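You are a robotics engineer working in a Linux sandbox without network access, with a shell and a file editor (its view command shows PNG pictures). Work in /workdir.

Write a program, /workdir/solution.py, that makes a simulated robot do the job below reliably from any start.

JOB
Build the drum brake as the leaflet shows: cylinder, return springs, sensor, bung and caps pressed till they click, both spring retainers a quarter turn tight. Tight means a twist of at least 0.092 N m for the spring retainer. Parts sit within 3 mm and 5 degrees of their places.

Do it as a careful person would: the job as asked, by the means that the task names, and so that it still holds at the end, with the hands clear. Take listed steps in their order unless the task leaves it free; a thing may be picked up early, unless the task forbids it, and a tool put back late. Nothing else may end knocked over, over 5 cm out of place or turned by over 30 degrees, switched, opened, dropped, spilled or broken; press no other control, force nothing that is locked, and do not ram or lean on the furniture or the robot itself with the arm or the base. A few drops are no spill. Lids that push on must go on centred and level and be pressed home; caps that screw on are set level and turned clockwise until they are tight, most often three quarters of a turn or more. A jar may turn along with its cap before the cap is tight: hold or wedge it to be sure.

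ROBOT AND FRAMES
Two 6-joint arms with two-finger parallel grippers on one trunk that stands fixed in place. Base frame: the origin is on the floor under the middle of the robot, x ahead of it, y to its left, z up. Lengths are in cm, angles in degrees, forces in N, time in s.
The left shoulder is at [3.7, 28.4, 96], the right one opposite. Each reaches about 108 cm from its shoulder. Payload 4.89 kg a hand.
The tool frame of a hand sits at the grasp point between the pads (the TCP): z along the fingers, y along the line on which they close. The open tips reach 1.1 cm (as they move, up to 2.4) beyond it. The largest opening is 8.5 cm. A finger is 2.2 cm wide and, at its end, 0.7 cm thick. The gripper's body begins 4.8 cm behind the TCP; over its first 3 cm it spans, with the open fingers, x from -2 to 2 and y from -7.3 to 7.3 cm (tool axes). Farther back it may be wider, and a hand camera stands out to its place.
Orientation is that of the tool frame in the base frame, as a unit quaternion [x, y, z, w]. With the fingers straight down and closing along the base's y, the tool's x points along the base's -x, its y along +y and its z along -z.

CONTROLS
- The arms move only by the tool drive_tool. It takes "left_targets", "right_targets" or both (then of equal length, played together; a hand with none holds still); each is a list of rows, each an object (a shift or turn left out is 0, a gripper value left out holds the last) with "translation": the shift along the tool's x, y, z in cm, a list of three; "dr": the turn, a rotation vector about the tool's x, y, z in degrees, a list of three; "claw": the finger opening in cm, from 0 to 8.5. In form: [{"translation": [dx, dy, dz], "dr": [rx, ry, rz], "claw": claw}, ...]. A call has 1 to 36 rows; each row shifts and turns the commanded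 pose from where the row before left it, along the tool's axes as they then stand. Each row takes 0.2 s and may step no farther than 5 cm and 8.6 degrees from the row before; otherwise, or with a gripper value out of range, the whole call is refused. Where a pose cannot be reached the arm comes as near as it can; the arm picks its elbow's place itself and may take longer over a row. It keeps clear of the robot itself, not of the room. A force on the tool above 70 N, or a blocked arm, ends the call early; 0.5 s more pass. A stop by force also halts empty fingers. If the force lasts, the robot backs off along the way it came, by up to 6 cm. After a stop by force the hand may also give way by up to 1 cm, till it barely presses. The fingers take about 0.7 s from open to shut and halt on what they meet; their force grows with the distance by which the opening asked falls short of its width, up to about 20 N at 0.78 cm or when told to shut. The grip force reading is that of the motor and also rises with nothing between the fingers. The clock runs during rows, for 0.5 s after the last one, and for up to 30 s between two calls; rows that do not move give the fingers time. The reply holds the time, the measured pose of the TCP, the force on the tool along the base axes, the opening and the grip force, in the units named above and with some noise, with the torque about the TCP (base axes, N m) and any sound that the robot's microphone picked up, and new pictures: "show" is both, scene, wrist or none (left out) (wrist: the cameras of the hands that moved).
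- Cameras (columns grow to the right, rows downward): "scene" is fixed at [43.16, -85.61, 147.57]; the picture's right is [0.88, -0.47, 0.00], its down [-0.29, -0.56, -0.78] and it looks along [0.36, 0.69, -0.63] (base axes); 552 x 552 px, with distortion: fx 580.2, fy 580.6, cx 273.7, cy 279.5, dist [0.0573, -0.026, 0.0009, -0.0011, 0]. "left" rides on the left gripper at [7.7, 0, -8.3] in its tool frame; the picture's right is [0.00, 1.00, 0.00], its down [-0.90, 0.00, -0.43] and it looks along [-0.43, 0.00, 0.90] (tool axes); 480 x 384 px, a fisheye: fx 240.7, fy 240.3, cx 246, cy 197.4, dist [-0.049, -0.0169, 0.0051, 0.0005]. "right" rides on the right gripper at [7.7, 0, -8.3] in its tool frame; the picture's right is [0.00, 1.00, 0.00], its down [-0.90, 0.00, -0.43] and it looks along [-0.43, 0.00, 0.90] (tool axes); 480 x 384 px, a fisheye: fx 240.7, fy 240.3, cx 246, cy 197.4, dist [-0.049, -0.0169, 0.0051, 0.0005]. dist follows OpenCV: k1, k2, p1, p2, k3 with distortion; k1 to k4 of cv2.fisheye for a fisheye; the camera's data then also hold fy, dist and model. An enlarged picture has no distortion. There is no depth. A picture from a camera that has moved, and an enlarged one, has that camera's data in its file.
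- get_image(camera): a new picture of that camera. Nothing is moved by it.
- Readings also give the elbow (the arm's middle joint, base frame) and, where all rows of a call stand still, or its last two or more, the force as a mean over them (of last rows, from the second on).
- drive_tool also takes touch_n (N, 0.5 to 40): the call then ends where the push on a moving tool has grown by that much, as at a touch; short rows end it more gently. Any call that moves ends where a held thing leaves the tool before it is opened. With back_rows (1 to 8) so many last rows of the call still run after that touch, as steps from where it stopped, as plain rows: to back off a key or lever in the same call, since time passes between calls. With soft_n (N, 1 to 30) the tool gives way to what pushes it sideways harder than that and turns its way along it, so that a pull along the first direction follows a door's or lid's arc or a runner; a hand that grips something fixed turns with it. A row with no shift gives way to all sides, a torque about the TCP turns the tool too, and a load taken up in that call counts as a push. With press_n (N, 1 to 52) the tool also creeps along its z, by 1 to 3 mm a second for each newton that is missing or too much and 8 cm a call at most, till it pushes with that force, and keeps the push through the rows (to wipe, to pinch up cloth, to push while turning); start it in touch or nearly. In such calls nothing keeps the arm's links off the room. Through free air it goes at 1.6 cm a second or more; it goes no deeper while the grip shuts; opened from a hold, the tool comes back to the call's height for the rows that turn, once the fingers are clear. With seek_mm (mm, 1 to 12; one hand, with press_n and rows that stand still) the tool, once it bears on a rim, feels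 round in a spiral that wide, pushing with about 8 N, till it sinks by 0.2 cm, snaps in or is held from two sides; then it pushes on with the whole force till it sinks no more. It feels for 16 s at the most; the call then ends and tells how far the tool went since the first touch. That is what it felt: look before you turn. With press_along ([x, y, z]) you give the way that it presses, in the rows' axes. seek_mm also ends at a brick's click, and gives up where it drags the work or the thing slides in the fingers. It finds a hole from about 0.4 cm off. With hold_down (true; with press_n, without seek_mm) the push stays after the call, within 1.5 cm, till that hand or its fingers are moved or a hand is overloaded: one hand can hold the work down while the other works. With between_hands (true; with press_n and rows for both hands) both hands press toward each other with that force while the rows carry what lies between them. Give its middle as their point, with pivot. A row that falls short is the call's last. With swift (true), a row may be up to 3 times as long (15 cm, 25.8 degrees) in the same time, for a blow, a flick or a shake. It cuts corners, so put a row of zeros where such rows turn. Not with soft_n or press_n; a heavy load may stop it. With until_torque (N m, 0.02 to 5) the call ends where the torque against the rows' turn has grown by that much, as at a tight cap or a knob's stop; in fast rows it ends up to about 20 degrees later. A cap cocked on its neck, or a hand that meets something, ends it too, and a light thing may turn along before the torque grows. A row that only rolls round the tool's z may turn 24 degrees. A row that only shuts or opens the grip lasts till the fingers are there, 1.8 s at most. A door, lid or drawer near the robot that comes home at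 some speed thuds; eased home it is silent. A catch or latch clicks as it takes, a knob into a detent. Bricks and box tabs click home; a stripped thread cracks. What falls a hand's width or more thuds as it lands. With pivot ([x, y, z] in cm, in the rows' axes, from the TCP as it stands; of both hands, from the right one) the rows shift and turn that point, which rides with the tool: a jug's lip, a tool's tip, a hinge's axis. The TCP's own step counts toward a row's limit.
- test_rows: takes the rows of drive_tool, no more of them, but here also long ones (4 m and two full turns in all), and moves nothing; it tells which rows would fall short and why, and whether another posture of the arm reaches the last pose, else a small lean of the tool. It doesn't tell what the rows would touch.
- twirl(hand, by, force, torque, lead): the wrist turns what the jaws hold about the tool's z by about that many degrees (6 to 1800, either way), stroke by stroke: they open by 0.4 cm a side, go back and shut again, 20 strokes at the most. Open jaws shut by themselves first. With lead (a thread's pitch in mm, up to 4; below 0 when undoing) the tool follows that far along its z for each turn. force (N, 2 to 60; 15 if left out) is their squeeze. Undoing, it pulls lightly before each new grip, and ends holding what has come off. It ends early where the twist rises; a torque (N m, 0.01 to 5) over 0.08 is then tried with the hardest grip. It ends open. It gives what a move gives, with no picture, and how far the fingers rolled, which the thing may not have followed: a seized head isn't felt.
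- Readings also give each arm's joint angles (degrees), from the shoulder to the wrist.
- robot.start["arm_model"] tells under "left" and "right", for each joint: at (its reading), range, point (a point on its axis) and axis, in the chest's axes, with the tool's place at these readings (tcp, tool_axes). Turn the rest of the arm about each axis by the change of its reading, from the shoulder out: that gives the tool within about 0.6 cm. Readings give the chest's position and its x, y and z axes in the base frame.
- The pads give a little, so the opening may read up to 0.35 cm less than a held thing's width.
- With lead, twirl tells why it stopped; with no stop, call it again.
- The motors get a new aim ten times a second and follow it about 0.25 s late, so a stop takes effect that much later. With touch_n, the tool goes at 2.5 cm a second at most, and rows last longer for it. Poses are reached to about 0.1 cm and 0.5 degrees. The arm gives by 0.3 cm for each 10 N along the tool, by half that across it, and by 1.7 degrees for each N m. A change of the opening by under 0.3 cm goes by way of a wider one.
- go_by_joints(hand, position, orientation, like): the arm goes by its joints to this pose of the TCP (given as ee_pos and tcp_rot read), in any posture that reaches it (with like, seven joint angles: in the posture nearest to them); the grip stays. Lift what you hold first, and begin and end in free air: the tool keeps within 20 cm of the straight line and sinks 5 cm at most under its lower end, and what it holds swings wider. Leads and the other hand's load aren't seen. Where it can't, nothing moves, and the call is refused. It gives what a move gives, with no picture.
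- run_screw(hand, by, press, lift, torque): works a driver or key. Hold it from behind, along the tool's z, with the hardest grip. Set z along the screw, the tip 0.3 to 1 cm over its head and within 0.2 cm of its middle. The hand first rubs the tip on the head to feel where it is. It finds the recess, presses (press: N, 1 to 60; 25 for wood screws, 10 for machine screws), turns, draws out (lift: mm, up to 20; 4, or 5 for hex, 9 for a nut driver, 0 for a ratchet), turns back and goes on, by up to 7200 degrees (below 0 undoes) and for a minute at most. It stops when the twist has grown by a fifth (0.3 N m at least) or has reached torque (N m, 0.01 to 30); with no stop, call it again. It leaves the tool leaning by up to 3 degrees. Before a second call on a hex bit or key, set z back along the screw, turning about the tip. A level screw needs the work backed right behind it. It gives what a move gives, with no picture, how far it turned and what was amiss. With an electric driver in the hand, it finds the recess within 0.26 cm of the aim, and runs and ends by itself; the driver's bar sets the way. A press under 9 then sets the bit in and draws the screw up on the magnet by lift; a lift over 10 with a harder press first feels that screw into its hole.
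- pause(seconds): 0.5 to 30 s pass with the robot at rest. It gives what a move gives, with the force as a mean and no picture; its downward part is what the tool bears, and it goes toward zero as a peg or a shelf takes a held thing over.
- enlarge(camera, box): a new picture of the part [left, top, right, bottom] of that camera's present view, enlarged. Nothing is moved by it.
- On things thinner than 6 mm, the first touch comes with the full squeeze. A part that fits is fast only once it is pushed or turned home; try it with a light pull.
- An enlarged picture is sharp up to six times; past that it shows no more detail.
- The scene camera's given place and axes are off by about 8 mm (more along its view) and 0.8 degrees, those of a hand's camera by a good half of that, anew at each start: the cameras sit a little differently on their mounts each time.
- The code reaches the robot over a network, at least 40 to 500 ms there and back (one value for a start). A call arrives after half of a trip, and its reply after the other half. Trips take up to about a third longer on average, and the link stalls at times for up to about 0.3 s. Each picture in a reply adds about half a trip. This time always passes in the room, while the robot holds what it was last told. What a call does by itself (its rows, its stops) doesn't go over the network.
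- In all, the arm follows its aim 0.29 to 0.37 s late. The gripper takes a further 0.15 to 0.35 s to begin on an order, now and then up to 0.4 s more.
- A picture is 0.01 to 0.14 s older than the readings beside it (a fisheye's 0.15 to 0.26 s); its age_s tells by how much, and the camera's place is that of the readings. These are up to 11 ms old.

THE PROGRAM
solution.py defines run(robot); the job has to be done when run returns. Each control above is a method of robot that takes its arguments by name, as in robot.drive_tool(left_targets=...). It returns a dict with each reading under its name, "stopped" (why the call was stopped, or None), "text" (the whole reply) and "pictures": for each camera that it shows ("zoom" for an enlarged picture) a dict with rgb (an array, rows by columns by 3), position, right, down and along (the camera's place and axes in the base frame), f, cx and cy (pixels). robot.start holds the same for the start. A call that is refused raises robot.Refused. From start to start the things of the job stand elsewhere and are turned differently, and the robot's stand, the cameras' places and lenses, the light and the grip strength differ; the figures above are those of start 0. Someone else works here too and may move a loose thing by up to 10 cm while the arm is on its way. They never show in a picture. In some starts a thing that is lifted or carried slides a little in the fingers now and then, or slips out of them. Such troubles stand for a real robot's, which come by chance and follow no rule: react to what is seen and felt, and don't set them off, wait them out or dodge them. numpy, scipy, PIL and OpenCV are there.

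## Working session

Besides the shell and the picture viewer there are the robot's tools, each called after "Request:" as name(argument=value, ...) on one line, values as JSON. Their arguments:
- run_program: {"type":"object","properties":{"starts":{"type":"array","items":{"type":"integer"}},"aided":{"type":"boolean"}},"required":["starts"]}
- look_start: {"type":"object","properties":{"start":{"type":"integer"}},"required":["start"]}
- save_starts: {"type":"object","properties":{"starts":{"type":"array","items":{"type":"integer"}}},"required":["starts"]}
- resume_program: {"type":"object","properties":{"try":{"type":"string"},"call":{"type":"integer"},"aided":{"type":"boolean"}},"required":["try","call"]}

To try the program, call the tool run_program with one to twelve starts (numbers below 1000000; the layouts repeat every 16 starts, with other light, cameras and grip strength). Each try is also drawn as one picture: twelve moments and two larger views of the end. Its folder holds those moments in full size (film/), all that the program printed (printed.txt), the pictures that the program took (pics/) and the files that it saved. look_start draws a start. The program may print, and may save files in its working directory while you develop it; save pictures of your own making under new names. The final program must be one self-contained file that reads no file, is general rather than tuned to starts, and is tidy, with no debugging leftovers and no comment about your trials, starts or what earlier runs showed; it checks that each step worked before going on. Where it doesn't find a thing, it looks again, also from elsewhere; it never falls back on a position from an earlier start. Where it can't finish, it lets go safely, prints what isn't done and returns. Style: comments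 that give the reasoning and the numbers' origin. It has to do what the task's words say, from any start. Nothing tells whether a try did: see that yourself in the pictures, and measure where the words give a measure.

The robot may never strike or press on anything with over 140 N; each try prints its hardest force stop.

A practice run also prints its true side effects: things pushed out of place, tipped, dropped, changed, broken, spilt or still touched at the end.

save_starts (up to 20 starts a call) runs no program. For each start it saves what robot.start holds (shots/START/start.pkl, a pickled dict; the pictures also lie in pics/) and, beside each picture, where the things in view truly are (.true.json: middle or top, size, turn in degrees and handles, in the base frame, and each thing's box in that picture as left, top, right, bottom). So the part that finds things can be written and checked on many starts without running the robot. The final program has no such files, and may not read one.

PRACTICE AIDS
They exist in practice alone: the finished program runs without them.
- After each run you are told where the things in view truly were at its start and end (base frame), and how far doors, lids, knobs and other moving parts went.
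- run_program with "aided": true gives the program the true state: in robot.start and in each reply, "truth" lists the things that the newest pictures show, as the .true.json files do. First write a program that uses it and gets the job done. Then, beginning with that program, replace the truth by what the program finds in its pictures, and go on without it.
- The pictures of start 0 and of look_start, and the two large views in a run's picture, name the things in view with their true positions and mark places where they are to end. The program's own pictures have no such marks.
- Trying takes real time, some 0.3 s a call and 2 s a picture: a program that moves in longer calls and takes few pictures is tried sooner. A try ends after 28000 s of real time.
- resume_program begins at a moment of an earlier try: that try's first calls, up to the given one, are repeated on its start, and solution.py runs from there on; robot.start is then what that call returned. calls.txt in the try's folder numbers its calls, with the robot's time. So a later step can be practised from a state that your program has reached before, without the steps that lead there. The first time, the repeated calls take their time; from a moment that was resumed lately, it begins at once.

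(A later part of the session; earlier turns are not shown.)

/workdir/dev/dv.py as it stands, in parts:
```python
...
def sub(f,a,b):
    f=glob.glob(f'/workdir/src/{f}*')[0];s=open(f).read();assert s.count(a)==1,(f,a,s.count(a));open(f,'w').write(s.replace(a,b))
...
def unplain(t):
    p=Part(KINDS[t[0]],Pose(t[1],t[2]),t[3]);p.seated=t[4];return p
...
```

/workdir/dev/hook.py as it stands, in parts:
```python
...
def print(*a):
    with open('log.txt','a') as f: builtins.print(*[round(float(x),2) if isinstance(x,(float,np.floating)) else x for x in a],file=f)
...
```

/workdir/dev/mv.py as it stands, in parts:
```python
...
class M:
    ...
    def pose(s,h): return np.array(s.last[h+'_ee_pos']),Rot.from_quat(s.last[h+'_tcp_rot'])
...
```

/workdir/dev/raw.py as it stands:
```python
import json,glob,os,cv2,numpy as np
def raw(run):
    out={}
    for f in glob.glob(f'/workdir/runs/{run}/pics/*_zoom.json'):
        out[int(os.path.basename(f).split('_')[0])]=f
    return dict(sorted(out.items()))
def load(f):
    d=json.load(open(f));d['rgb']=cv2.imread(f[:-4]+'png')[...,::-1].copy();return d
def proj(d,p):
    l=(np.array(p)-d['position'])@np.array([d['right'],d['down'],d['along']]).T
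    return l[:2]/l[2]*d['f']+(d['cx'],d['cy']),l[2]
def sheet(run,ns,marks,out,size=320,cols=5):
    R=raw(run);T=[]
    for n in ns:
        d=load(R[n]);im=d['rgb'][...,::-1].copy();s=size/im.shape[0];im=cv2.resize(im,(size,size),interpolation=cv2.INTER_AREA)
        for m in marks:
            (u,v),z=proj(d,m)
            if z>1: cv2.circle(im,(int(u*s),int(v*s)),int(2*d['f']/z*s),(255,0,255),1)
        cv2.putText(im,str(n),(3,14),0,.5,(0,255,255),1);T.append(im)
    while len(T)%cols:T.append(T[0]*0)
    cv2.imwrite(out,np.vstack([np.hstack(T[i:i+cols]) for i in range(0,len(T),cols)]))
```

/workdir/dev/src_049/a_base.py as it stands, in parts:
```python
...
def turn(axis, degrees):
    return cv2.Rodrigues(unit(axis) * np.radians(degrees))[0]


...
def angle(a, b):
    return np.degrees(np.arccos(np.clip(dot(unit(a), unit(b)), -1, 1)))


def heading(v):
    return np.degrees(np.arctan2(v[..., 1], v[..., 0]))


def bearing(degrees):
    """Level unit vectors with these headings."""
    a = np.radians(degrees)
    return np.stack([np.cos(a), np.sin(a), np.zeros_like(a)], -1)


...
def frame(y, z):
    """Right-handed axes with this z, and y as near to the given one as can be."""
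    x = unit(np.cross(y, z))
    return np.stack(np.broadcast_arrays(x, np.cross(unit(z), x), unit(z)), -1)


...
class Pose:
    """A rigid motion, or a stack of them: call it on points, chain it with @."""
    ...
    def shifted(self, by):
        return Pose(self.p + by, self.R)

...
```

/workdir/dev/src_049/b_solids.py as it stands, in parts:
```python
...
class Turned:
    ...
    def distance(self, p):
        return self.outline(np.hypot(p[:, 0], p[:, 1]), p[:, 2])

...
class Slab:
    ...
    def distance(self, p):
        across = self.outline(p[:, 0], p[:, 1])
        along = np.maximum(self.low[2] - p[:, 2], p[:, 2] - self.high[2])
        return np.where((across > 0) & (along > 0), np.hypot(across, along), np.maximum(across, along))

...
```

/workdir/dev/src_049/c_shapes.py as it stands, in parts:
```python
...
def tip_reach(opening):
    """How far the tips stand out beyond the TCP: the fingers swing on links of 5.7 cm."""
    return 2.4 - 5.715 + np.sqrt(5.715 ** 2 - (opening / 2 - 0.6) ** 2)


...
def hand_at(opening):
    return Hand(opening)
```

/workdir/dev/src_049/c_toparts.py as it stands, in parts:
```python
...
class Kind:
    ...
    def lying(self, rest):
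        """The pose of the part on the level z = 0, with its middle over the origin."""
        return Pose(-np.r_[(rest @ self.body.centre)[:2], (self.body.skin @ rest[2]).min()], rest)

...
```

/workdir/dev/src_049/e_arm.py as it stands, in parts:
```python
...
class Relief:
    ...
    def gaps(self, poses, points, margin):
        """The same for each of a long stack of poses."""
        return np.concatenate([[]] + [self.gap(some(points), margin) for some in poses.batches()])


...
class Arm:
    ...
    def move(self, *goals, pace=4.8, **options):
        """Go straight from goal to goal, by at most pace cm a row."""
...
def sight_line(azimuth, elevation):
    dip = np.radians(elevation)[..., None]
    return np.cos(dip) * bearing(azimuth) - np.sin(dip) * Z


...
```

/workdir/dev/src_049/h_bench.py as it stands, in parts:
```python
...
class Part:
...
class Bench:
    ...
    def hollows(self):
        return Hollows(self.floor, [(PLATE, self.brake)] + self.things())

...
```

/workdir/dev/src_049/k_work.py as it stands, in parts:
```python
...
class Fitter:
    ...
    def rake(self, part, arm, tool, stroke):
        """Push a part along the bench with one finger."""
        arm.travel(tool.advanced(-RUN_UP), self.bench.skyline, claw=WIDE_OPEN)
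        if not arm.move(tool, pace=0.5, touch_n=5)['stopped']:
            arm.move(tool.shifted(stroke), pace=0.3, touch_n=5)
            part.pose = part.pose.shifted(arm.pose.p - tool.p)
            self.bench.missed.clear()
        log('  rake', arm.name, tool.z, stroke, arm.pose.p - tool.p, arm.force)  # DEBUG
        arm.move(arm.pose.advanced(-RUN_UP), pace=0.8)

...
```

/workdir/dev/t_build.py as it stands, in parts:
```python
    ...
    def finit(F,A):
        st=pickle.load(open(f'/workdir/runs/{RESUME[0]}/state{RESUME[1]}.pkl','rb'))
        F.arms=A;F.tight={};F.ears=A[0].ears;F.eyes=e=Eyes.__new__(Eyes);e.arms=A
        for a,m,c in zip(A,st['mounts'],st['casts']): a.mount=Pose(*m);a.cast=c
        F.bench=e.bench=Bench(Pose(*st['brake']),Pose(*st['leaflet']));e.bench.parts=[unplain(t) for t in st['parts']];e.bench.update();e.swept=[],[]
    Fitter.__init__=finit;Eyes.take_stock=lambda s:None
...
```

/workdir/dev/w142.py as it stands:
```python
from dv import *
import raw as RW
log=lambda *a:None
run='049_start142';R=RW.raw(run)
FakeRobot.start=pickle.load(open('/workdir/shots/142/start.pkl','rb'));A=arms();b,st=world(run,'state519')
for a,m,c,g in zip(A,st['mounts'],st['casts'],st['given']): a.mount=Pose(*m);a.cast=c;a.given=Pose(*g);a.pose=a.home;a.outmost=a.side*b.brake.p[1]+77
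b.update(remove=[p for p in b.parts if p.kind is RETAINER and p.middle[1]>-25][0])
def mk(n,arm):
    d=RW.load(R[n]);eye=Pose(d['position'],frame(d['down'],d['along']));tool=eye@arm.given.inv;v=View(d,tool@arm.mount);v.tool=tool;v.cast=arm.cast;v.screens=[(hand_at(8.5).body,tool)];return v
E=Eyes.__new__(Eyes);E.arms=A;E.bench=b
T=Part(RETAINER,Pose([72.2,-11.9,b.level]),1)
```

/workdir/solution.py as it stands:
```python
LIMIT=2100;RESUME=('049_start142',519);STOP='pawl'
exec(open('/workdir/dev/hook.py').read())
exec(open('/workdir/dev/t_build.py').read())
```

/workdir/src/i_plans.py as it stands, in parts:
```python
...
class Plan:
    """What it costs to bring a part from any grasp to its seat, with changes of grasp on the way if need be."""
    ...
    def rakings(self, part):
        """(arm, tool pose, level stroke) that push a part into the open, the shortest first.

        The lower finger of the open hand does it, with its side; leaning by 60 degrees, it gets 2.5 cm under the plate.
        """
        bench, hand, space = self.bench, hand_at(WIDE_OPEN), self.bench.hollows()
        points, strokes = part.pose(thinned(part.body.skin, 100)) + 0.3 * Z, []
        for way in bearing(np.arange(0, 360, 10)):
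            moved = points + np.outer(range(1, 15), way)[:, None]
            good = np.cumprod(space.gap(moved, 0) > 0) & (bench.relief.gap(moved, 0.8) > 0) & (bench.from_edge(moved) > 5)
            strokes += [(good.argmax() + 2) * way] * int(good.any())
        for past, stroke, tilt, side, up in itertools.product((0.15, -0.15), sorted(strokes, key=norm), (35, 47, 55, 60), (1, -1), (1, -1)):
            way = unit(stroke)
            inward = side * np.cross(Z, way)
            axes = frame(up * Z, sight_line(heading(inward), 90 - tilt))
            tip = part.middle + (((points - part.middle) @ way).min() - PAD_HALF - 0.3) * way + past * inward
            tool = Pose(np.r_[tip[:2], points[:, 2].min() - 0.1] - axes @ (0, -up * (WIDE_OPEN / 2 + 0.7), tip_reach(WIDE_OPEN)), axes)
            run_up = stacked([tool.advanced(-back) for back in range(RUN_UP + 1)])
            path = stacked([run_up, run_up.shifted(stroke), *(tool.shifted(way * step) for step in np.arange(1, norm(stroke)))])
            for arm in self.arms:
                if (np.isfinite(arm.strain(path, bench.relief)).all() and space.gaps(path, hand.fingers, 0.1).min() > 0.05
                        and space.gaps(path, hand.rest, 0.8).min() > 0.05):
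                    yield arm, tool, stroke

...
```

Request:
resume_program(try="049_start142", call=519)

```text
start 142: the program ran to its end; ended at 1294 s after 1 calls; force stops 0; side effects: none; picture: runs/051_start142/film.png
truly, at the start (base frame, cm): brake piston middle [88.7, 42.7, 75.2], turned -116.0 degrees; brake piston middle [71.5, 37.5, 76.2], turned 76.0 degrees; silver brake shoe middle [72.6, 6.9, 75.9], turned -83.0 degrees; blue brake shoe middle [88.8, -23.6, 75.9], turned -87.0 degrees; adjuster strut middle [80.4, 26.8, 76.7], turned 5.0 degrees; yellow hold-down spring middle [66.8, -6.8, 75.1], turned 159.0 degrees; yellow hold-down spring middle [62.7, -29.0, 75.1], turned -87.0 degrees; handbrake lever middle [108.0, -34.0, 74.6], turned 22.0 degrees; adjuster pawl middle [90.4, -40.8, 75.3], turned -112.0 degrees; wheel cylinder middle [70.1, 18.3, 76.1], turned 60.0 degrees; red return spring middle [64.4, 39.3, 75.1], turned -107.0 degrees; green return spring middle [78.5, 35.7, 75.5], turned 111.0 degrees; spring retainer middle [73.7, -19.5, 74.4], turned 155.0 degrees; spring retainer middle [66.3, -34.4, 75.0], turned -6.0 degrees; white pivot cap middle [100.8, -52.4, 74.5], turned 5.0 degrees; white pivot cap middle [78.8, -46.0, 75.5], turned 97.0 degrees
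truly, at the end (base frame, cm): brake piston middle [89.3, -8.5, 79.1], turned -90.0 degrees; brake piston middle [89.3, -3.5, 79.1], turned 90.0 degrees; silver brake shoe middle [80.1, 0.4, 79.2], turned -90.0 degrees; blue brake shoe middle [80.0, -12.3, 79.2], turned -90.0 degrees; adjuster strut middle [83.4, -5.9, 79.4], turned -90.0 degrees; yellow hold-down spring middle [79.7, 3.2, 80.4], turned -113.0 degrees; yellow hold-down spring middle [79.7, -15.2, 80.4], turned -24.0 degrees; handbrake lever middle [108.0, -34.0, 74.6], turned 22.0 degrees; adjuster pawl middle [90.4, -40.8, 75.3], turned -112.0 degrees; wheel cylinder middle [89.3, -6.0, 78.4], turned 90.0 degrees; red return spring middle [86.1, -6.0, 79.5], turned -90.0 degrees; green return spring middle [73.9, -6.0, 79.5], turned 90.0 degrees; spring retainer middle [72.2, -11.9, 74.4], turned 165.0 degrees; spring retainer middle [66.3, -34.4, 75.0], turned -6.0 degrees; white pivot cap middle [100.8, -52.4, 74.5], turned 5.0 degrees; white pivot cap middle [78.8, -46.0, 75.5], turned 97.0 degrees
```

```bash
cd /workdir; cat runs/051_start142/log.txt; ls runs | tail -3
```

```text
Stopped: unsupported operand type(s) for -: 'float' and 'NoneType'. Not fitted: piston, piston, bung, sensor, blue shoe, silver shoe, strut, red return spring, green return spring, hold-down spring, hold-down spring, spring retainer, spring retainer, pawl, lever, pivot cap, pivot cap.
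== END 520 1294.4 cpu 1.23 MB 162
049_start147
049_start148
051_start142
```

```bash
cd /workdir && sed -i 's/e.bench.update();e.swept=\[\],\[\]/e.bench.update();e.swept=[],[];F.ears.holding=len(F.caught)/' dev/t_build.py && grep -c "ears.holding" dev/t_build.py
```

```text
1
```

Request:
resume_program(try="049_start142", call=519)

```text
start 142: the program ran to its end; ended at 1743 s after 217 calls; force stops 0; side effects: none; picture: runs/052_start142/film.png
truly, at the start (base frame, cm): brake piston middle [88.7, 42.7, 75.2], turned -116.0 degrees; brake piston middle [71.5, 37.5, 76.2], turned 76.0 degrees; silver brake shoe middle [72.6, 6.9, 75.9], turned -83.0 degrees; blue brake shoe middle [88.8, -23.6, 75.9], turned -87.0 degrees; adjuster strut middle [80.4, 26.8, 76.7], turned 5.0 degrees; yellow hold-down spring middle [66.8, -6.8, 75.1], turned 159.0 degrees; yellow hold-down spring middle [62.7, -29.0, 75.1], turned -87.0 degrees; handbrake lever middle [108.0, -34.0, 74.6], turned 22.0 degrees; adjuster pawl middle [90.4, -40.8, 75.3], turned -112.0 degrees; wheel cylinder middle [70.1, 18.3, 76.1], turned 60.0 degrees; red return spring middle [64.4, 39.3, 75.1], turned -107.0 degrees; green return spring middle [78.5, 35.7, 75.5], turned 111.0 degrees; spring retainer middle [73.7, -19.5, 74.4], turned 155.0 degrees; spring retainer middle [66.3, -34.4, 75.0], turned -6.0 degrees; white pivot cap middle [100.8, -52.4, 74.5], turned 5.0 degrees; white pivot cap middle [78.8, -46.0, 75.5], turned 97.0 degrees
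truly, at the end (base frame, cm): brake piston middle [89.3, -8.5, 79.1], turned -90.0 degrees; brake piston middle [89.3, -3.5, 79.1], turned 90.0 degrees; silver brake shoe middle [80.1, 0.4, 79.2], turned -90.0 degrees; blue brake shoe middle [80.0, -12.3, 79.2], turned -90.0 degrees; adjuster strut middle [83.4, -5.9, 79.4], turned -90.0 degrees; yellow hold-down spring middle [79.7, 3.2, 80.4], turned -113.0 degrees; yellow hold-down spring middle [79.7, -15.2, 80.4], turned -24.0 degrees; handbrake lever middle [108.0, -34.0, 74.6], turned 22.0 degrees; adjuster pawl middle [90.4, -40.8, 75.3], turned -112.0 degrees; wheel cylinder middle [89.3, -6.0, 78.4], turned 90.0 degrees; red return spring middle [86.1, -6.0, 79.5], turned -90.0 degrees; green return spring middle [73.9, -6.0, 79.5], turned 90.0 degrees; spring retainer middle [79.7, 3.2, 82.0], turned 91.0 degrees; spring retainer middle [79.7, -15.2, 82.0], turned -164.0 degrees; white pivot cap middle [100.8, -52.4, 74.5], turned 5.0 degrees; white pivot cap middle [78.8, -46.0, 75.5], turned 97.0 degrees
```

```bash
cd /workdir; d=$(ls -d runs/* | tail -1); echo $d; cut -c1-150 $d/log.txt | head -90
```

```text
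runs/052_start142
== spring retainer 519 1289.5 pic 0
  pre right [ 0.   -0.01 -1.  ] 3.9 0.0 0.03 1.0 0.04 0.0
!! TROUBLE 521 1292.8 pic 1 ['pick'] [array([ 58.05,  55.91, 104.04]), array([ 73.59, -19.42,  80.63])] truly 
spring retainer: it is not where it was seen
  follow 1 spring r 0.67 -> spring r -0.02 [ 73.64 -19.13  74.45] -1.0
  follow 5 spring r 0.53 -> spring r 0.09 [ 86.59 -17.62  75.47] -0.6
  follow 7 spring r 0.51 -> spring r 0.05 [ 87.85 -16.69  75.84] 0.06
  follow 9 spring r 0.46 -> spring r -0.04 [84.57 -7.99 78.08] 0.1
  follow 11 spring r 0.44 -> spring r 0.11 [84.04 -9.42 78.34] 0.38
  follow 13 spring r 0.4 -> spring r 0.13 [83.21 -6.01 80.87] -0.12
  follow 15 spring r 0.39 -> spring r 0.12 [ 83.04 -10.99  81.07] -0.08
  follow 17 spring r 0.32 -> spring r 0.27 [ 77.39 -11.39  78.3 ] -0.09
  follow 19 spring r 0.29 -> spring r 0.22 [ 87.99 -16.26  76.07] 0.42
  sweep 21
  follow 33 spring r 0.51 -> spring r 0.33 [ 95.42 -48.42  75.02] -0.16
  follow 35 spring r 0.36 -> bung 0.18 [ 91.51 -47.61  76.05] 0.96
  follow 37 spring r 0.33 -> pivot ca 0.17 [ 85.78 -42.13  76.38] 0.29
  follow 39 spring r 0.29 -> spring r 0.33 [ 82.48 -50.86  75.36] -0.43
  follow 41 spring r 0.28 -> spring r -0.15 [ 90.61 -49.69  75.29] -0.47
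  follow 43 spring r 0.27 -> spring r 0.26 [91.12 -4.34 78.67] -0.03
  follow 45 spring r 0.27 -> spring r 0.13 [80.91  6.65 75.4 ] -0.49
  follow 47 spring r 0.27 -> spring r 0.38 [ 83.67 -50.78  75.43] 0.52
  follow 56 spring r 0.66 -> spring r 0.68 [ 72.16 -11.94  74.44] 1.0
!! TROUBLE 640 1538.5 pic 58 ['pick', 'first'] [array([ 57.83,  56.13, 103.58]), array([ 62.97, -12.32,  83.  ])] truly 
spring retainer: no hand can get at it
  follow 58 spring r 0.68 -> spring r 0.61 [ 72.14 -11.96  74.46] 1.0
!! TROUBLE 644 1553.3 pic 60 ['pick', 'first'] [array([ 57.83,  56.13, 103.58]), array([ 70.6 , -20.87,  82.98])] truly 
spring retainer: no hand can get at it
  follow 60 spring r 0.61 -> spring r 0.73 [ 72.18 -11.96  74.46] 1.0
  rake left [ 0.66  0.56 -0.5 ] [-7.07  8.43  0.  ] [-7.17  8.49 -0.03] [0.2 0.2 0.2]
!! TROUBLE 654 1595.9 pic 62 ['pick'] [array([63.1 , -8.13, 82.46]), array([ 58.12, -56.01, 104.38])] truly 
spring retainer: it had to be pushed into the open
  follow 62 spring r 0.73 -> spring r 0.67 [65.3  -3.62 74.45] 1.0
  pre right [ 0.01 -0.01 -1.  ] 3.94 0.0 0.7 1.0 0.02 0.01
  insp 0.66 0.61 0.97 [ 0.    0.07 -0.06] [-0.23  0.39  0.03] w 2.0
  step seat
  slid 0.01 0.71 0.74
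   down [0.01 0.02 0.24] [ 1.3 -0.8 -0.7] 
   p6 [0.01 0.03 0.21] [ 1.1 -1.   4.9] 
  twist 0 [0.06 0.08 0.11 0.1  0.1  0.11 0.21 0.28]
  check 0.71 [-0.06 -0.02  0.04] [-0.16  0.37  0.  ]
== spring retainer 692 1670.4 pic 70
  pre right [-0.08 -0.78 -0.62] 2.83 0.0 0.67 1.0 0.04 0.05
  insp 0.65 0.61 0.97 [ 0.03 -0.06 -0.02] [ 1.1  -0.01  0.07] w 2.03
  step seat
  slid 0.0 0.66 0.7
   down [0.07 0.02 0.22] [-1.1  0.4  0.3] 
   p6 [0.07 0.02 0.22] [-2.3 -0.2  5.9] 
  twist 0 [ 0.02  0.07  0.06  0.09  0.09  0.07  0.03  0.05  0.06 -0.06  0.02  0.05  0.05  0.    0.09  0.08  0.13  0.12  0.2   0.23]
  check 0.68 [-0.07  0.03  0.08] [ 0.19  0.2  -0.  ]
== pawl 736 1742.4 pic 76
== END 736 1742.4 cpu 52.29 MB 260
```

```bash
cd /workdir && cat > dev/ev_rake.py <<'E'
from w142 import *
rng=np.random.default_rng(0)
for kind,rest in ((RETAINER,0),(HOLD_DOWN,0),(HOLD_DOWN,1)):
  P=Plan.__new__(Plan);P.bench=b;P.arms=A;P.kind=kind
  for r in (10.6,10.2,9.9,9.6):
    out=[];t=time.time()
    for az in (93,137,181,224,268):
        p=Part(kind,Pose(b.brake.p+BENCH*Z+r*bearing(az),turn(Z,rng.uniform(0,360)))@kind.lying(kind.rests[rest]),1)
        g=next(P.rakings(p),None);out.append(g and f'{g[0].name[0]}{angle(g[1].z,-Z):.0f}')
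    print(kind.name,rest,r,out,round(time.time()-t),flush=True)
E
./dv <<'E'
from w142 import *
hand=hand_at(WIDE_OPEN);sp=b.hollows()
out=bearing(215)
for tilt in (55,58,60,62,64):
  for h in (0.15,0.2,0.3,0.4):
    res=[]
    axes=frame(Z,sight_line(heading(-out),90-tilt))
    for d in np.arange(1.6,3.2,.05):
        tip=b.brake.p+BENCH*Z+(12.5-d)*out+h*Z+1.1*np.cross(Z,out)
        tool=Pose(tip-axes@(0,-4.95,tip_reach(8.5)),axes)
        f=PLATE.distance(b.brake.inv(tool(hand.fingers))).min();r=PLATE.distance(b.brake.inv(tool(hand.rest))).min()
        res.append((d,f,r))
    res=np.array(res)
    print(tilt,h,'floor',round(tool(hand.fingers)[:,2].min()-b.level,2),round(tool(hand.rest)[:,2].min()-b.level,2),'fingers .15',res[res[:,1]>.15,0].max().round(2),'.05',res[res[:,1]>.05,0].max().round(2),'rest .5',res[res[:,2]>.5,0].max().round(2),'.2',res[res[:,2]>.2,0].max().round(2))
E
```

```text
55 0.15 floor 0.1 0.58 fingers .15 2.05 .05 2.4 rest .5 2.3 .2 2.6
55 0.2 floor 0.15 0.63 fingers .15 2.0 .05 2.1 rest .5 2.3 .2 2.6
55 0.3 floor 0.25 0.73 fingers .15 1.8 .05 2.1 rest .5 2.3 .2 2.6
55 0.4 floor 0.35 0.83 fingers .15 1.75 .05 1.85 rest .5 2.3 .2 2.6
58 0.15 floor 0.05 0.35 fingers .15 2.45 .05 2.55 rest .5 2.45 .2 2.75
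58 0.2 floor 0.1 0.4 fingers .15 2.45 .05 2.55 rest .5 2.45 .2 2.75
58 0.3 floor 0.2 0.5 fingers .15 2.15 .05 2.55 rest .5 2.45 .2 2.75
58 0.4 floor 0.3 0.6 fingers .15 1.9 .05 2.25 rest .5 2.45 .2 2.75
60 0.15 floor 0.03 0.19 fingers .15 2.55 .05 2.9 rest .5 2.55 .2 2.85
60 0.2 floor 0.08 0.24 fingers .15 2.5 .05 2.9 rest .5 2.55 .2 2.85
60 0.3 floor 0.18 0.34 fingers .15 2.3 .05 2.6 rest .5 2.55 .2 2.85
60 0.4 floor 0.28 0.44 fingers .15 2.2 .05 2.3 rest .5 2.55 .2 2.85
62 0.15 floor -0.0 0.04 fingers .15 2.9 .05 3.0 rest .5 2.65 .2 2.95
62 0.2 floor 0.05 0.09 fingers .15 2.9 .05 3.0 rest .5 2.65 .2 2.95
62 0.3 floor 0.15 0.19 fingers .15 2.6 .05 3.0 rest .5 2.65 .2 2.95
62 0.4 floor 0.25 0.29 fingers .15 2.35 .05 2.7 rest .5 2.65 .2 2.95
64 0.15 floor -0.03 -0.12 fingers .15 3.15 .05 3.15 rest .5 2.75 .2 3.05
64 0.2 floor 0.02 -0.07 fingers .15 3.0 .05 3.15 rest .5 2.75 .2 3.05
64 0.3 floor 0.12 0.03 fingers .15 3.0 .05 3.1 rest .5 2.7 .2 3.0
64 0.4 floor 0.22 0.13 fingers .15 2.65 .05 3.1 rest .5 2.7 .2 3.0
```

```bash
cd /workdir && ./dv <<'E'
sub('i_',"""        for past, stroke, tilt, side, up in itertools.product((0.15, -0.15), sorted(strokes, key=norm), (35, 47, 55, 60), (1, -1), (1, -1)):""",
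"""        strokes.sort(key=norm)
        for past, stroke, tilt, side, up in itertools.product((0.15, -0.15), strokes, (35, 47, 55, 60, 61.7), (1, -1), (1, -1)):""")
sub('i_',"space.gaps(path, hand.rest, 0.8)","space.gaps(path, hand.rest, 0.3)")
sub('i_',"leaning by 60 degrees, it gets 2.5 cm under the plate.","leaning until its knuckle is at the bench, it gets 3 cm under the plate.")
sub('k_',"""        if not arm.move(tool, pace=0.5, touch_n=5)['stopped']:
            arm.move(tool.shifted(stroke), pace=0.3, touch_n=5)
""","""        if not arm.move(tool, pace=0.5, touch_n=5)['stopped'] or arm.pose.gap(tool)[0] < 0.25:
            arm.move(tool.shifted(stroke), pace=0.3, touch_n=5)
""")
E
cd dev && time python ev_rake.py
```

```text
spring retainer 0 10.6 ['l60', 'r60', 'l62', 'r60', 'r62'] 9
spring retainer 0 10.2 ['l62', 'r62', 'l62', 'r62', 'r62'] 9
spring retainer 0 9.9 ['l62', 'r62', 'l62', 'r62', 'r62'] 20
spring retainer 0 9.6 [None, None, None, None, None] 22
hold-down spring 0 10.6 ['l60', 'r62', 'l62', 'r60', 'r62'] 8
hold-down spring 0 10.2 ['l62', 'r62', 'r62', 'r62', 'r62'] 8
hold-down spring 0 9.9 ['l62', 'r62', 'l62', 'r62', 'r62'] 20
hold-down spring 0 9.6 [None, None, None, None, None] 23
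hold-down spring 1 10.6 ['l60', 'r60', 'l62', 'r60', 'r60'] 8
hold-down spring 1 10.2 ['l62', 'r62', 'l62', 'r62', 'r60'] 9
hold-down spring 1 9.9 ['l62', 'r62', 'r62', 'r62', 'r62'] 20
hold-down spring 1 9.6 [None, None, None, None, None] 21
real	2m57.683s
user	2m55.719s
sys	0m0.106s
```

```bash
cd /workdir && ./dv <<'E'
sub('i_',"""        strokes.sort(key=norm)
        for past, stroke, tilt, side, up in itertools.product((0.15, -0.15), strokes, (35, 47, 55, 60, 61.7), (1, -1), (1, -1)):""",
"""        for utmost, stroke, tilt, side, up in itertools.product((0, 1), sorted(strokes, key=norm), (35, 47, 55, 60), (1, -1), (1, -1)):""")
sub('i_',"sight_line(heading(inward), 90 - tilt))","sight_line(heading(inward), 90 - tilt - 1.7 * utmost))")
sub('i_',"* way + past * inward","* way + (0.15 - 0.3 * utmost) * inward")
sub('i_',"leaning until its knuckle is at the bench, it gets 3 cm under the plate.","""at the utmost, with its knuckle a millimetre
        over the bench and only its upper corner past the part's middle, it reaches a middle that is 2.6 cm under the plate.""")
E
grep -n -A26 "def rakings" src/i_plans.py; tail -n +1 runs/048_start140/log.txt | grep -n -A14 "== pivot cap 670" | cut -c1-170; ls runs/048_start140/state6*; ls dev/start140.pkl
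./dv <<'E'
from w142 import *
P=Plan.__new__(Plan);P.bench=b;P.arms=A;P.kind=RETAINER
for r in (10.5,10.2,9.9):
  print([ (g:=next(P.rakings(Part(RETAINER,Pose(b.brake.p+BENCH*Z+r*bearing(az)),1)),None)) and round(angle(g[1].z,-Z)) for az in (137,215,268)])
st=pickle.load(open('/workdir/runs/048_start140/state670.pkl','rb'));print([(unplain(t).kind.name,unplain(t).middle) for t in st['parts'] if not t[4]])
E
```

```text
164:    def rakings(self, part):
165-        """(arm, tool pose, level stroke) that push a part into the open, the shortest first.
166-
167-        The lower finger of the open hand does it, with its side; at the utmost, with its knuckle a millimetre
168-        over the bench and only its upper corner past the part's middle, it reaches a middle that is 2.6 cm under the plate.
169-        """
170-        bench, hand, space = self.bench, hand_at(WIDE_OPEN), self.bench.hollows()
171-        points, strokes = part.pose(thinned(part.body.skin, 100)) + 0.3 * Z, []
172-        for way in bearing(np.arange(0, 360, 10)):
173-            moved = points + np.outer(range(1, 15), way)[:, None]
174-            good = np.cumprod(space.gap(moved, 0) > 0) & (bench.relief.gap(moved, 0.8) > 0) & (bench.from_edge(moved) > 5)
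175-            strokes += [(good.argmax() + 2) * way] * int(good.any())
176-        for utmost, stroke, tilt, side, up in itertools.product((0, 1), sorted(strokes, key=norm), (35, 47, 55, 60), (1, -1), (1, -1)):
177-            way = unit(stroke)
178-            inward = side * np.cross(Z, way)
179-            axes = frame(up * Z, sight_line(heading(inward), 90 - tilt - 1.7 * utmost))
180-            tip = part.middle + (((points - part.middle) @ way).min() - PAD_HALF - 0.3) * way + (0.15 - 0.3 * utmost) * inward
181-            tool = Pose(np.r_[tip[:2], points[:, 2].min() - 0.1] - axes @ (0, -up * (WIDE_OPEN / 2 + 0.7), tip_reach(WIDE_OPEN)), axes)
182-            run_up = stacked([tool.advanced(-back) for back in range(RUN_UP + 1)])
183-            path = stacked([run_up, run_up.shifted(stroke), *(tool.shifted(way * step) for step in np.arange(1, norm(stroke)))])
184-            for arm in self.arms:
185-                if (np.isfinite(arm.strain(path, bench.relief)).all() and space.gaps(path, hand.fingers, 0.1).min() > 0.05
186-                        and space.gaps(path, hand.rest, 0.3).min() > 0.05):
187-                    yield arm, tool, stroke
188-
189-    def pushes(self):
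190-        """(arm, tool pose) with the shut fingertips on top of the seated part, the best first."""
184:== pivot cap 670 1668.2 pic 185
185-  pre right [-0.   -0.01 -1.  ] 3.57 0.0 0.9 1.0 0.03 0.01
186-  ## 677 1684.0  stopped in row 16 (right hand): the held thing left the tool; the commanded pose is now the measured one 8.53 0.01
187-!! TROUBLE 677 1684.0 pic 186 ['inspect', 'travel', 'move', 'drive'] [array([ 58.11,  56.04, 103.99]), array([ 96.81, -45.05,  80.16])] truly [[68.4, -53.0, 74.5], [9
188-pivot cap: it slipped out of the fingers
189-  follow 186 pivot ca 0.91 -> pivot ca 0.01 [ 96.93 -45.8   76.06] 0.94
190-  follow 190 pivot ca 0.8 -> pivot ca 0.75 [ 94.58 -51.25  74.6 ] 1.0
191-  pre right [ 0.   -0.03 -1.  ] 2.79 0.0 0.8 1.0 0.05 0.01
192-  insp 0.67 0.66 0.94 [-0.03  0.04  0.03] [-0.77 -4.82  0.02] w 1.48
193-  step seat
194-  slid 0.0 0.68 0.66
195-   down [0.05 0.07 0.65] [-0.3 -0.6  1.6] 
196-   p6 [-0.02  0.01  0.65] [-0.4  0.9  6.4] 
197-   p12 [0.05 0.05 0.62] [-0.4  0.1 11.3] 
198-   seek [ 0.16 -0.38  0.65] [0.9 2.1 8.5] 
runs/048_start140/state607.pkl
runs/048_start140/state648.pkl
runs/048_start140/state670.pkl
dev/start140.pkl
[60, 60, 60]
[60, 60, 60]
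[62, 62, 62]
[('pivot cap', array([ 68.404, -53.019,  74.536])), ('pivot cap', array([ 87.076, -56.817,  74.521]))]
```

```bash
cd /workdir && cp runs/048_start140/state670.pkl runs/048_start140/state678.pkl && ./build dev "('048_start140',678)"; sed -i '1s/^/LIMIT=2400;/' solution.py
```

```text
(no output)
```

Request:
resume_program(try="048_start140", call=678)

```text
start 140: the program ran to its end; ended at 2000 s after 116 calls; force stops 0; side effects: none; picture: runs/053_start140/film.png
truly, at the start (base frame, cm): brake piston middle [67.1, 21.6, 75.2], turned 89.0 degrees; brake piston middle [77.8, 38.8, 76.2], turned -146.0 degrees; silver brake shoe middle [90.6, 12.8, 75.9], turned -104.0 degrees; blue brake shoe middle [71.8, -19.4, 75.9], turned 48.0 degrees; adjuster strut middle [83.1, 31.0, 76.1], turned 96.0 degrees; yellow hold-down spring middle [97.1, -22.2, 75.1], turned 101.0 degrees; yellow hold-down spring middle [66.2, -40.5, 75.1], turned 72.0 degrees; handbrake lever middle [77.8, -38.9, 75.6], turned -67.0 degrees; adjuster pawl middle [95.7, -46.4, 75.5], turned -154.0 degrees; wheel cylinder middle [66.2, 35.9, 76.1], turned -129.0 degrees; red return spring middle [105.8, 30.6, 74.9], turned 93.0 degrees; green return spring middle [94.5, 29.2, 75.9], turned -80.0 degrees; spring retainer middle [87.2, -42.9, 75.4], turned 19.0 degrees; spring retainer middle [100.5, -31.2, 74.4], turned 83.0 degrees; white pivot cap middle [68.4, -53.0, 74.5], turned -76.0 degrees; white pivot cap middle [87.1, -56.8, 74.5], turned -149.0 degrees
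truly, at the end (base frame, cm): brake piston middle [94.3, -3.5, 79.1], turned 90.0 degrees; brake piston middle [94.3, -8.5, 79.1], turned -91.0 degrees; silver brake shoe middle [85.0, 0.3, 79.2], turned -90.0 degrees; blue brake shoe middle [85.1, -12.4, 79.2], turned -91.0 degrees; adjuster strut middle [88.5, -6.1, 79.4], turned -90.0 degrees; yellow hold-down spring middle [84.6, 3.1, 80.4], turned -138.0 degrees; yellow hold-down spring middle [84.7, -15.3, 80.4], turned 157.0 degrees; handbrake lever middle [85.6, -12.1, 79.9], turned -90.0 degrees; adjuster pawl middle [88.8, 0.1, 79.9], turned -88.0 degrees; wheel cylinder middle [94.3, -6.0, 78.4], turned -91.0 degrees; red return spring middle [91.1, -6.0, 79.5], turned 90.0 degrees; green return spring middle [78.9, -6.0, 79.5], turned -90.0 degrees; spring retainer middle [84.7, -15.2, 82.0], turned -50.0 degrees; spring retainer middle [84.7, 3.2, 82.0], turned -15.0 degrees; white pivot cap middle [90.3, 2.3, 81.0], turned -42.0 degrees; white pivot cap middle [90.3, -14.6, 81.0], turned -93.0 degrees
```

```bash
cd /workdir; d=$(ls -d runs/* | tail -1); echo $d; cut -c1-150 $d/log.txt | head -90
```

```text
runs/053_start140
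== pivot cap 678 1684.1 pic 0
  pre right [-0.   -0.01 -1.  ] 3.48 0.0 0.01 1.0 0.01 0.0
!! TROUBLE 680 1687.7 pic 1 ['pick'] [array([ 58.12,  56.05, 103.91]), array([ 87.15, -56.92,  80.85])] truly 
pivot cap: it is not where it was seen
  follow 1 pivot ca 0.91 -> pivot ca 0.02 [ 87.01 -56.89  74.19] 1.0
  follow 5 pivot ca 0.8 -> pivot ca 0.81 [ 94.59 -51.23  74.47] -1.0
  pre right [ 0.28  0.82 -0.49] 2.34 0.0 0.9 1.0 0.05 0.0
  step set down
  follow 8 pivot ca 0.81 -> pivot ca 0.64 [71.98  9.95 74.74] 0.08
  pre left [-0.43 -0.7  -0.57] 3.42 0.0 0.77 1.0 0.07 0.57
  insp 0.67 0.63 0.9 [-0.02  0.01 -0.07] [2.12 1.18 0.07] w 1.48
  step set down
  follow 13 pivot ca 0.64 -> pivot ca 0.68 [91.99  9.98 74.78] 0.05
  pre left [ 0.   -0.84 -0.54] 3.44 0.0 0.84 1.0 0.09 0.15
  insp 0.71 0.7 0.97 [ 0.01  0.02 -0.04] [-1.55 -0.79  0.05] w 1.5
  step seat
  slid 0.01 0.72 0.74
   down [ 0.04 -0.01  0.33] [0.  0.5 0.8] 
   p6 [ 0.02 -0.06  0.29] [ 0.6 -1.2  6. ] 
   p12 [-0.   -0.05  0.28] [-1.7  1.9 12.5] 
   seek [-0.02 -0.43  0.17] [2.7 3.5 2.9] 
  ## 756 1912.6 snap None 1.97 0.02
   top pivot cap 8 [ 0.03 -0.03 -0.03] True
  check 0.83 [0.17 0.04 0.01] [ 0.54  0.37 -0.  ]
== pivot cap 761 1921.4 pic 21
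  pre right [ 0.25  0.04 -0.97] 2.81 0.0 0.89 1.0 0.02 0.01
  insp 0.72 0.63 0.83 [-0.01 -0.12  0.02] [-1.06 -0.28 -0.02] w 1.45
  step seat
  slid 0.01 0.81 0.85
   enter [ 0.08 -0.07  0.12] [-0.3  0.6  1.2] False
    4.5 [ 0.02 -0.19  0.13] [2.1 5.5 0. ] False
  ## 781 1974.7 snap None 8.5 1.45
    6 [ 0.02 -0.11  0.01] [0.4 5.3 5.8] True
    1 [ 0.02 -0.11  0.01] [ 2.8  5.1 -0.6] True
   back [ 0.01 -0.11  0.01] [ 2.7  6.3 -0.2] True
   down [ 0.01 -0.11  0.01] [ 2.7  6.3 -0.2] CLICK
  pawl 0.66 [ 2.2  -0.2   0.57]
  check 0.83 [ 0.05 -0.01  0.  ] [ 0.44  0.35 -0.  ]
The brake is built.
== END 794 2000.2 cpu 13.56 MB 227
```

```bash
cd /workdir && rm -rf dev/src_054 && cp -r src dev/src_054 && ./build && cp solution.py dev/solution_054.py && grep -n "log(\|DEBUG\|truth\|open(" solution.py; grep -n -A9 "def viewpoints\|def peer" solution.py; awk 'length>138' solution.py; df -h /workdir | tail -1
```

```text
2414 lines; longest 161
789:    return -np.diff(np.log(rgb + np.float32(10)))
798:    image = cv2.GaussianBlur(np.log(rgb.astype(np.float32) + 30), (0, 0), blur)
1241:    grey = np.log(view.sample(view.rgb, points).mean(2, dtype=np.float32) + 30)
1853:    def viewpoints(self, part, radius, earlier):
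1854-        """(arm, tool pose) with a free view of the part from another side than before, the best first."""
1855-        middle, bench = part.middle, self.bench
1856-        rays = part.pose(thinned(part.body.skin, 40))[:, None] - SIGHTS[:, None, None] * np.arange(0.5, 25, 0.5)[:, None]
1857-        under_plate = (rays[..., 2] < bench.brake.p[2] - 0.6) & (norm((rays - bench.brake.p)[..., :2]) < PLATE_RADIUS + 0.2)
1858-        hidden = ((rays[..., 2] < bench.relief.height(rays, 0) - 0.1) & ~under_plate).any(2).mean(1)
1859-        poor = (20 if under_plate[:, :, 0].mean() > 0.7 else 6) * hidden + abs(angle(SIGHTS, -Z) - 36) / 15 + 3 * part.kind.bar * abs(SIGHTS @ part.pose.R[:, 0])
1860-        for view in earlier:
1861-            poor += np.maximum(60 - angle(SIGHTS, middle - view.eye.p), 0) / 8
1862-        sight, spin = lattice(range(len(SIGHTS)), range(0, 360, 30)).T
--
1900:    def peer(self, kind, offset):
1901-        """Leads from low views under the plate's rim, on all sides but the leaflet's."""
1902-        plate = self.bench.brake.p
1903-        for place in plate + BENCH * Z + 10.2 * bearing(np.arange(60, 301, 40) + offset):
1904-            views = self.views_of(Part(RETAINER, Pose(place), 0), 4.8, count=1)
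1905-            yield from (lead for lead in self.bench.identify([kind], views, [place + Z], (4.5, 4.5)) if lead.middle[2] < plate[2])
1906-
1907-    def searches(self, kind, last):
1908-        """Lists of leads: where it was last, round about there, from ever new sweeps over the whole bench and under the plate."""
1909-        bench = self.bench
        poor = (20 if under_plate[:, :, 0].mean() > 0.7 else 6) * hidden + abs(angle(SIGHTS, -Z) - 36) / 15 + 3 * part.kind.bar * abs(SIGHTS @ part.pose.R[:, 0])
/dev/vda        252G   26G   56G  32% /
```

```bash
cd /workdir && ./dv <<'E'
sub('j_',"""        poor = (20 if under_plate[:, :, 0].mean() > 0.7 else 6) * hidden + abs(""","""        roofed = under_plate[:, :, 0].mean() > 0.7  # then only the lowest views are of use, however awkward
        poor = (20 if roofed else 6) * hidden + abs(""")
sub('j_',"4.8, count=1)\n","4.8, count=1)  # the retainer stands for any low thing\n")
E
rm -rf dev/src_054 && cp -r src dev/src_054 && ./build && cp solution.py dev/solution_054.py
```

```text
2415 lines; longest 138
```

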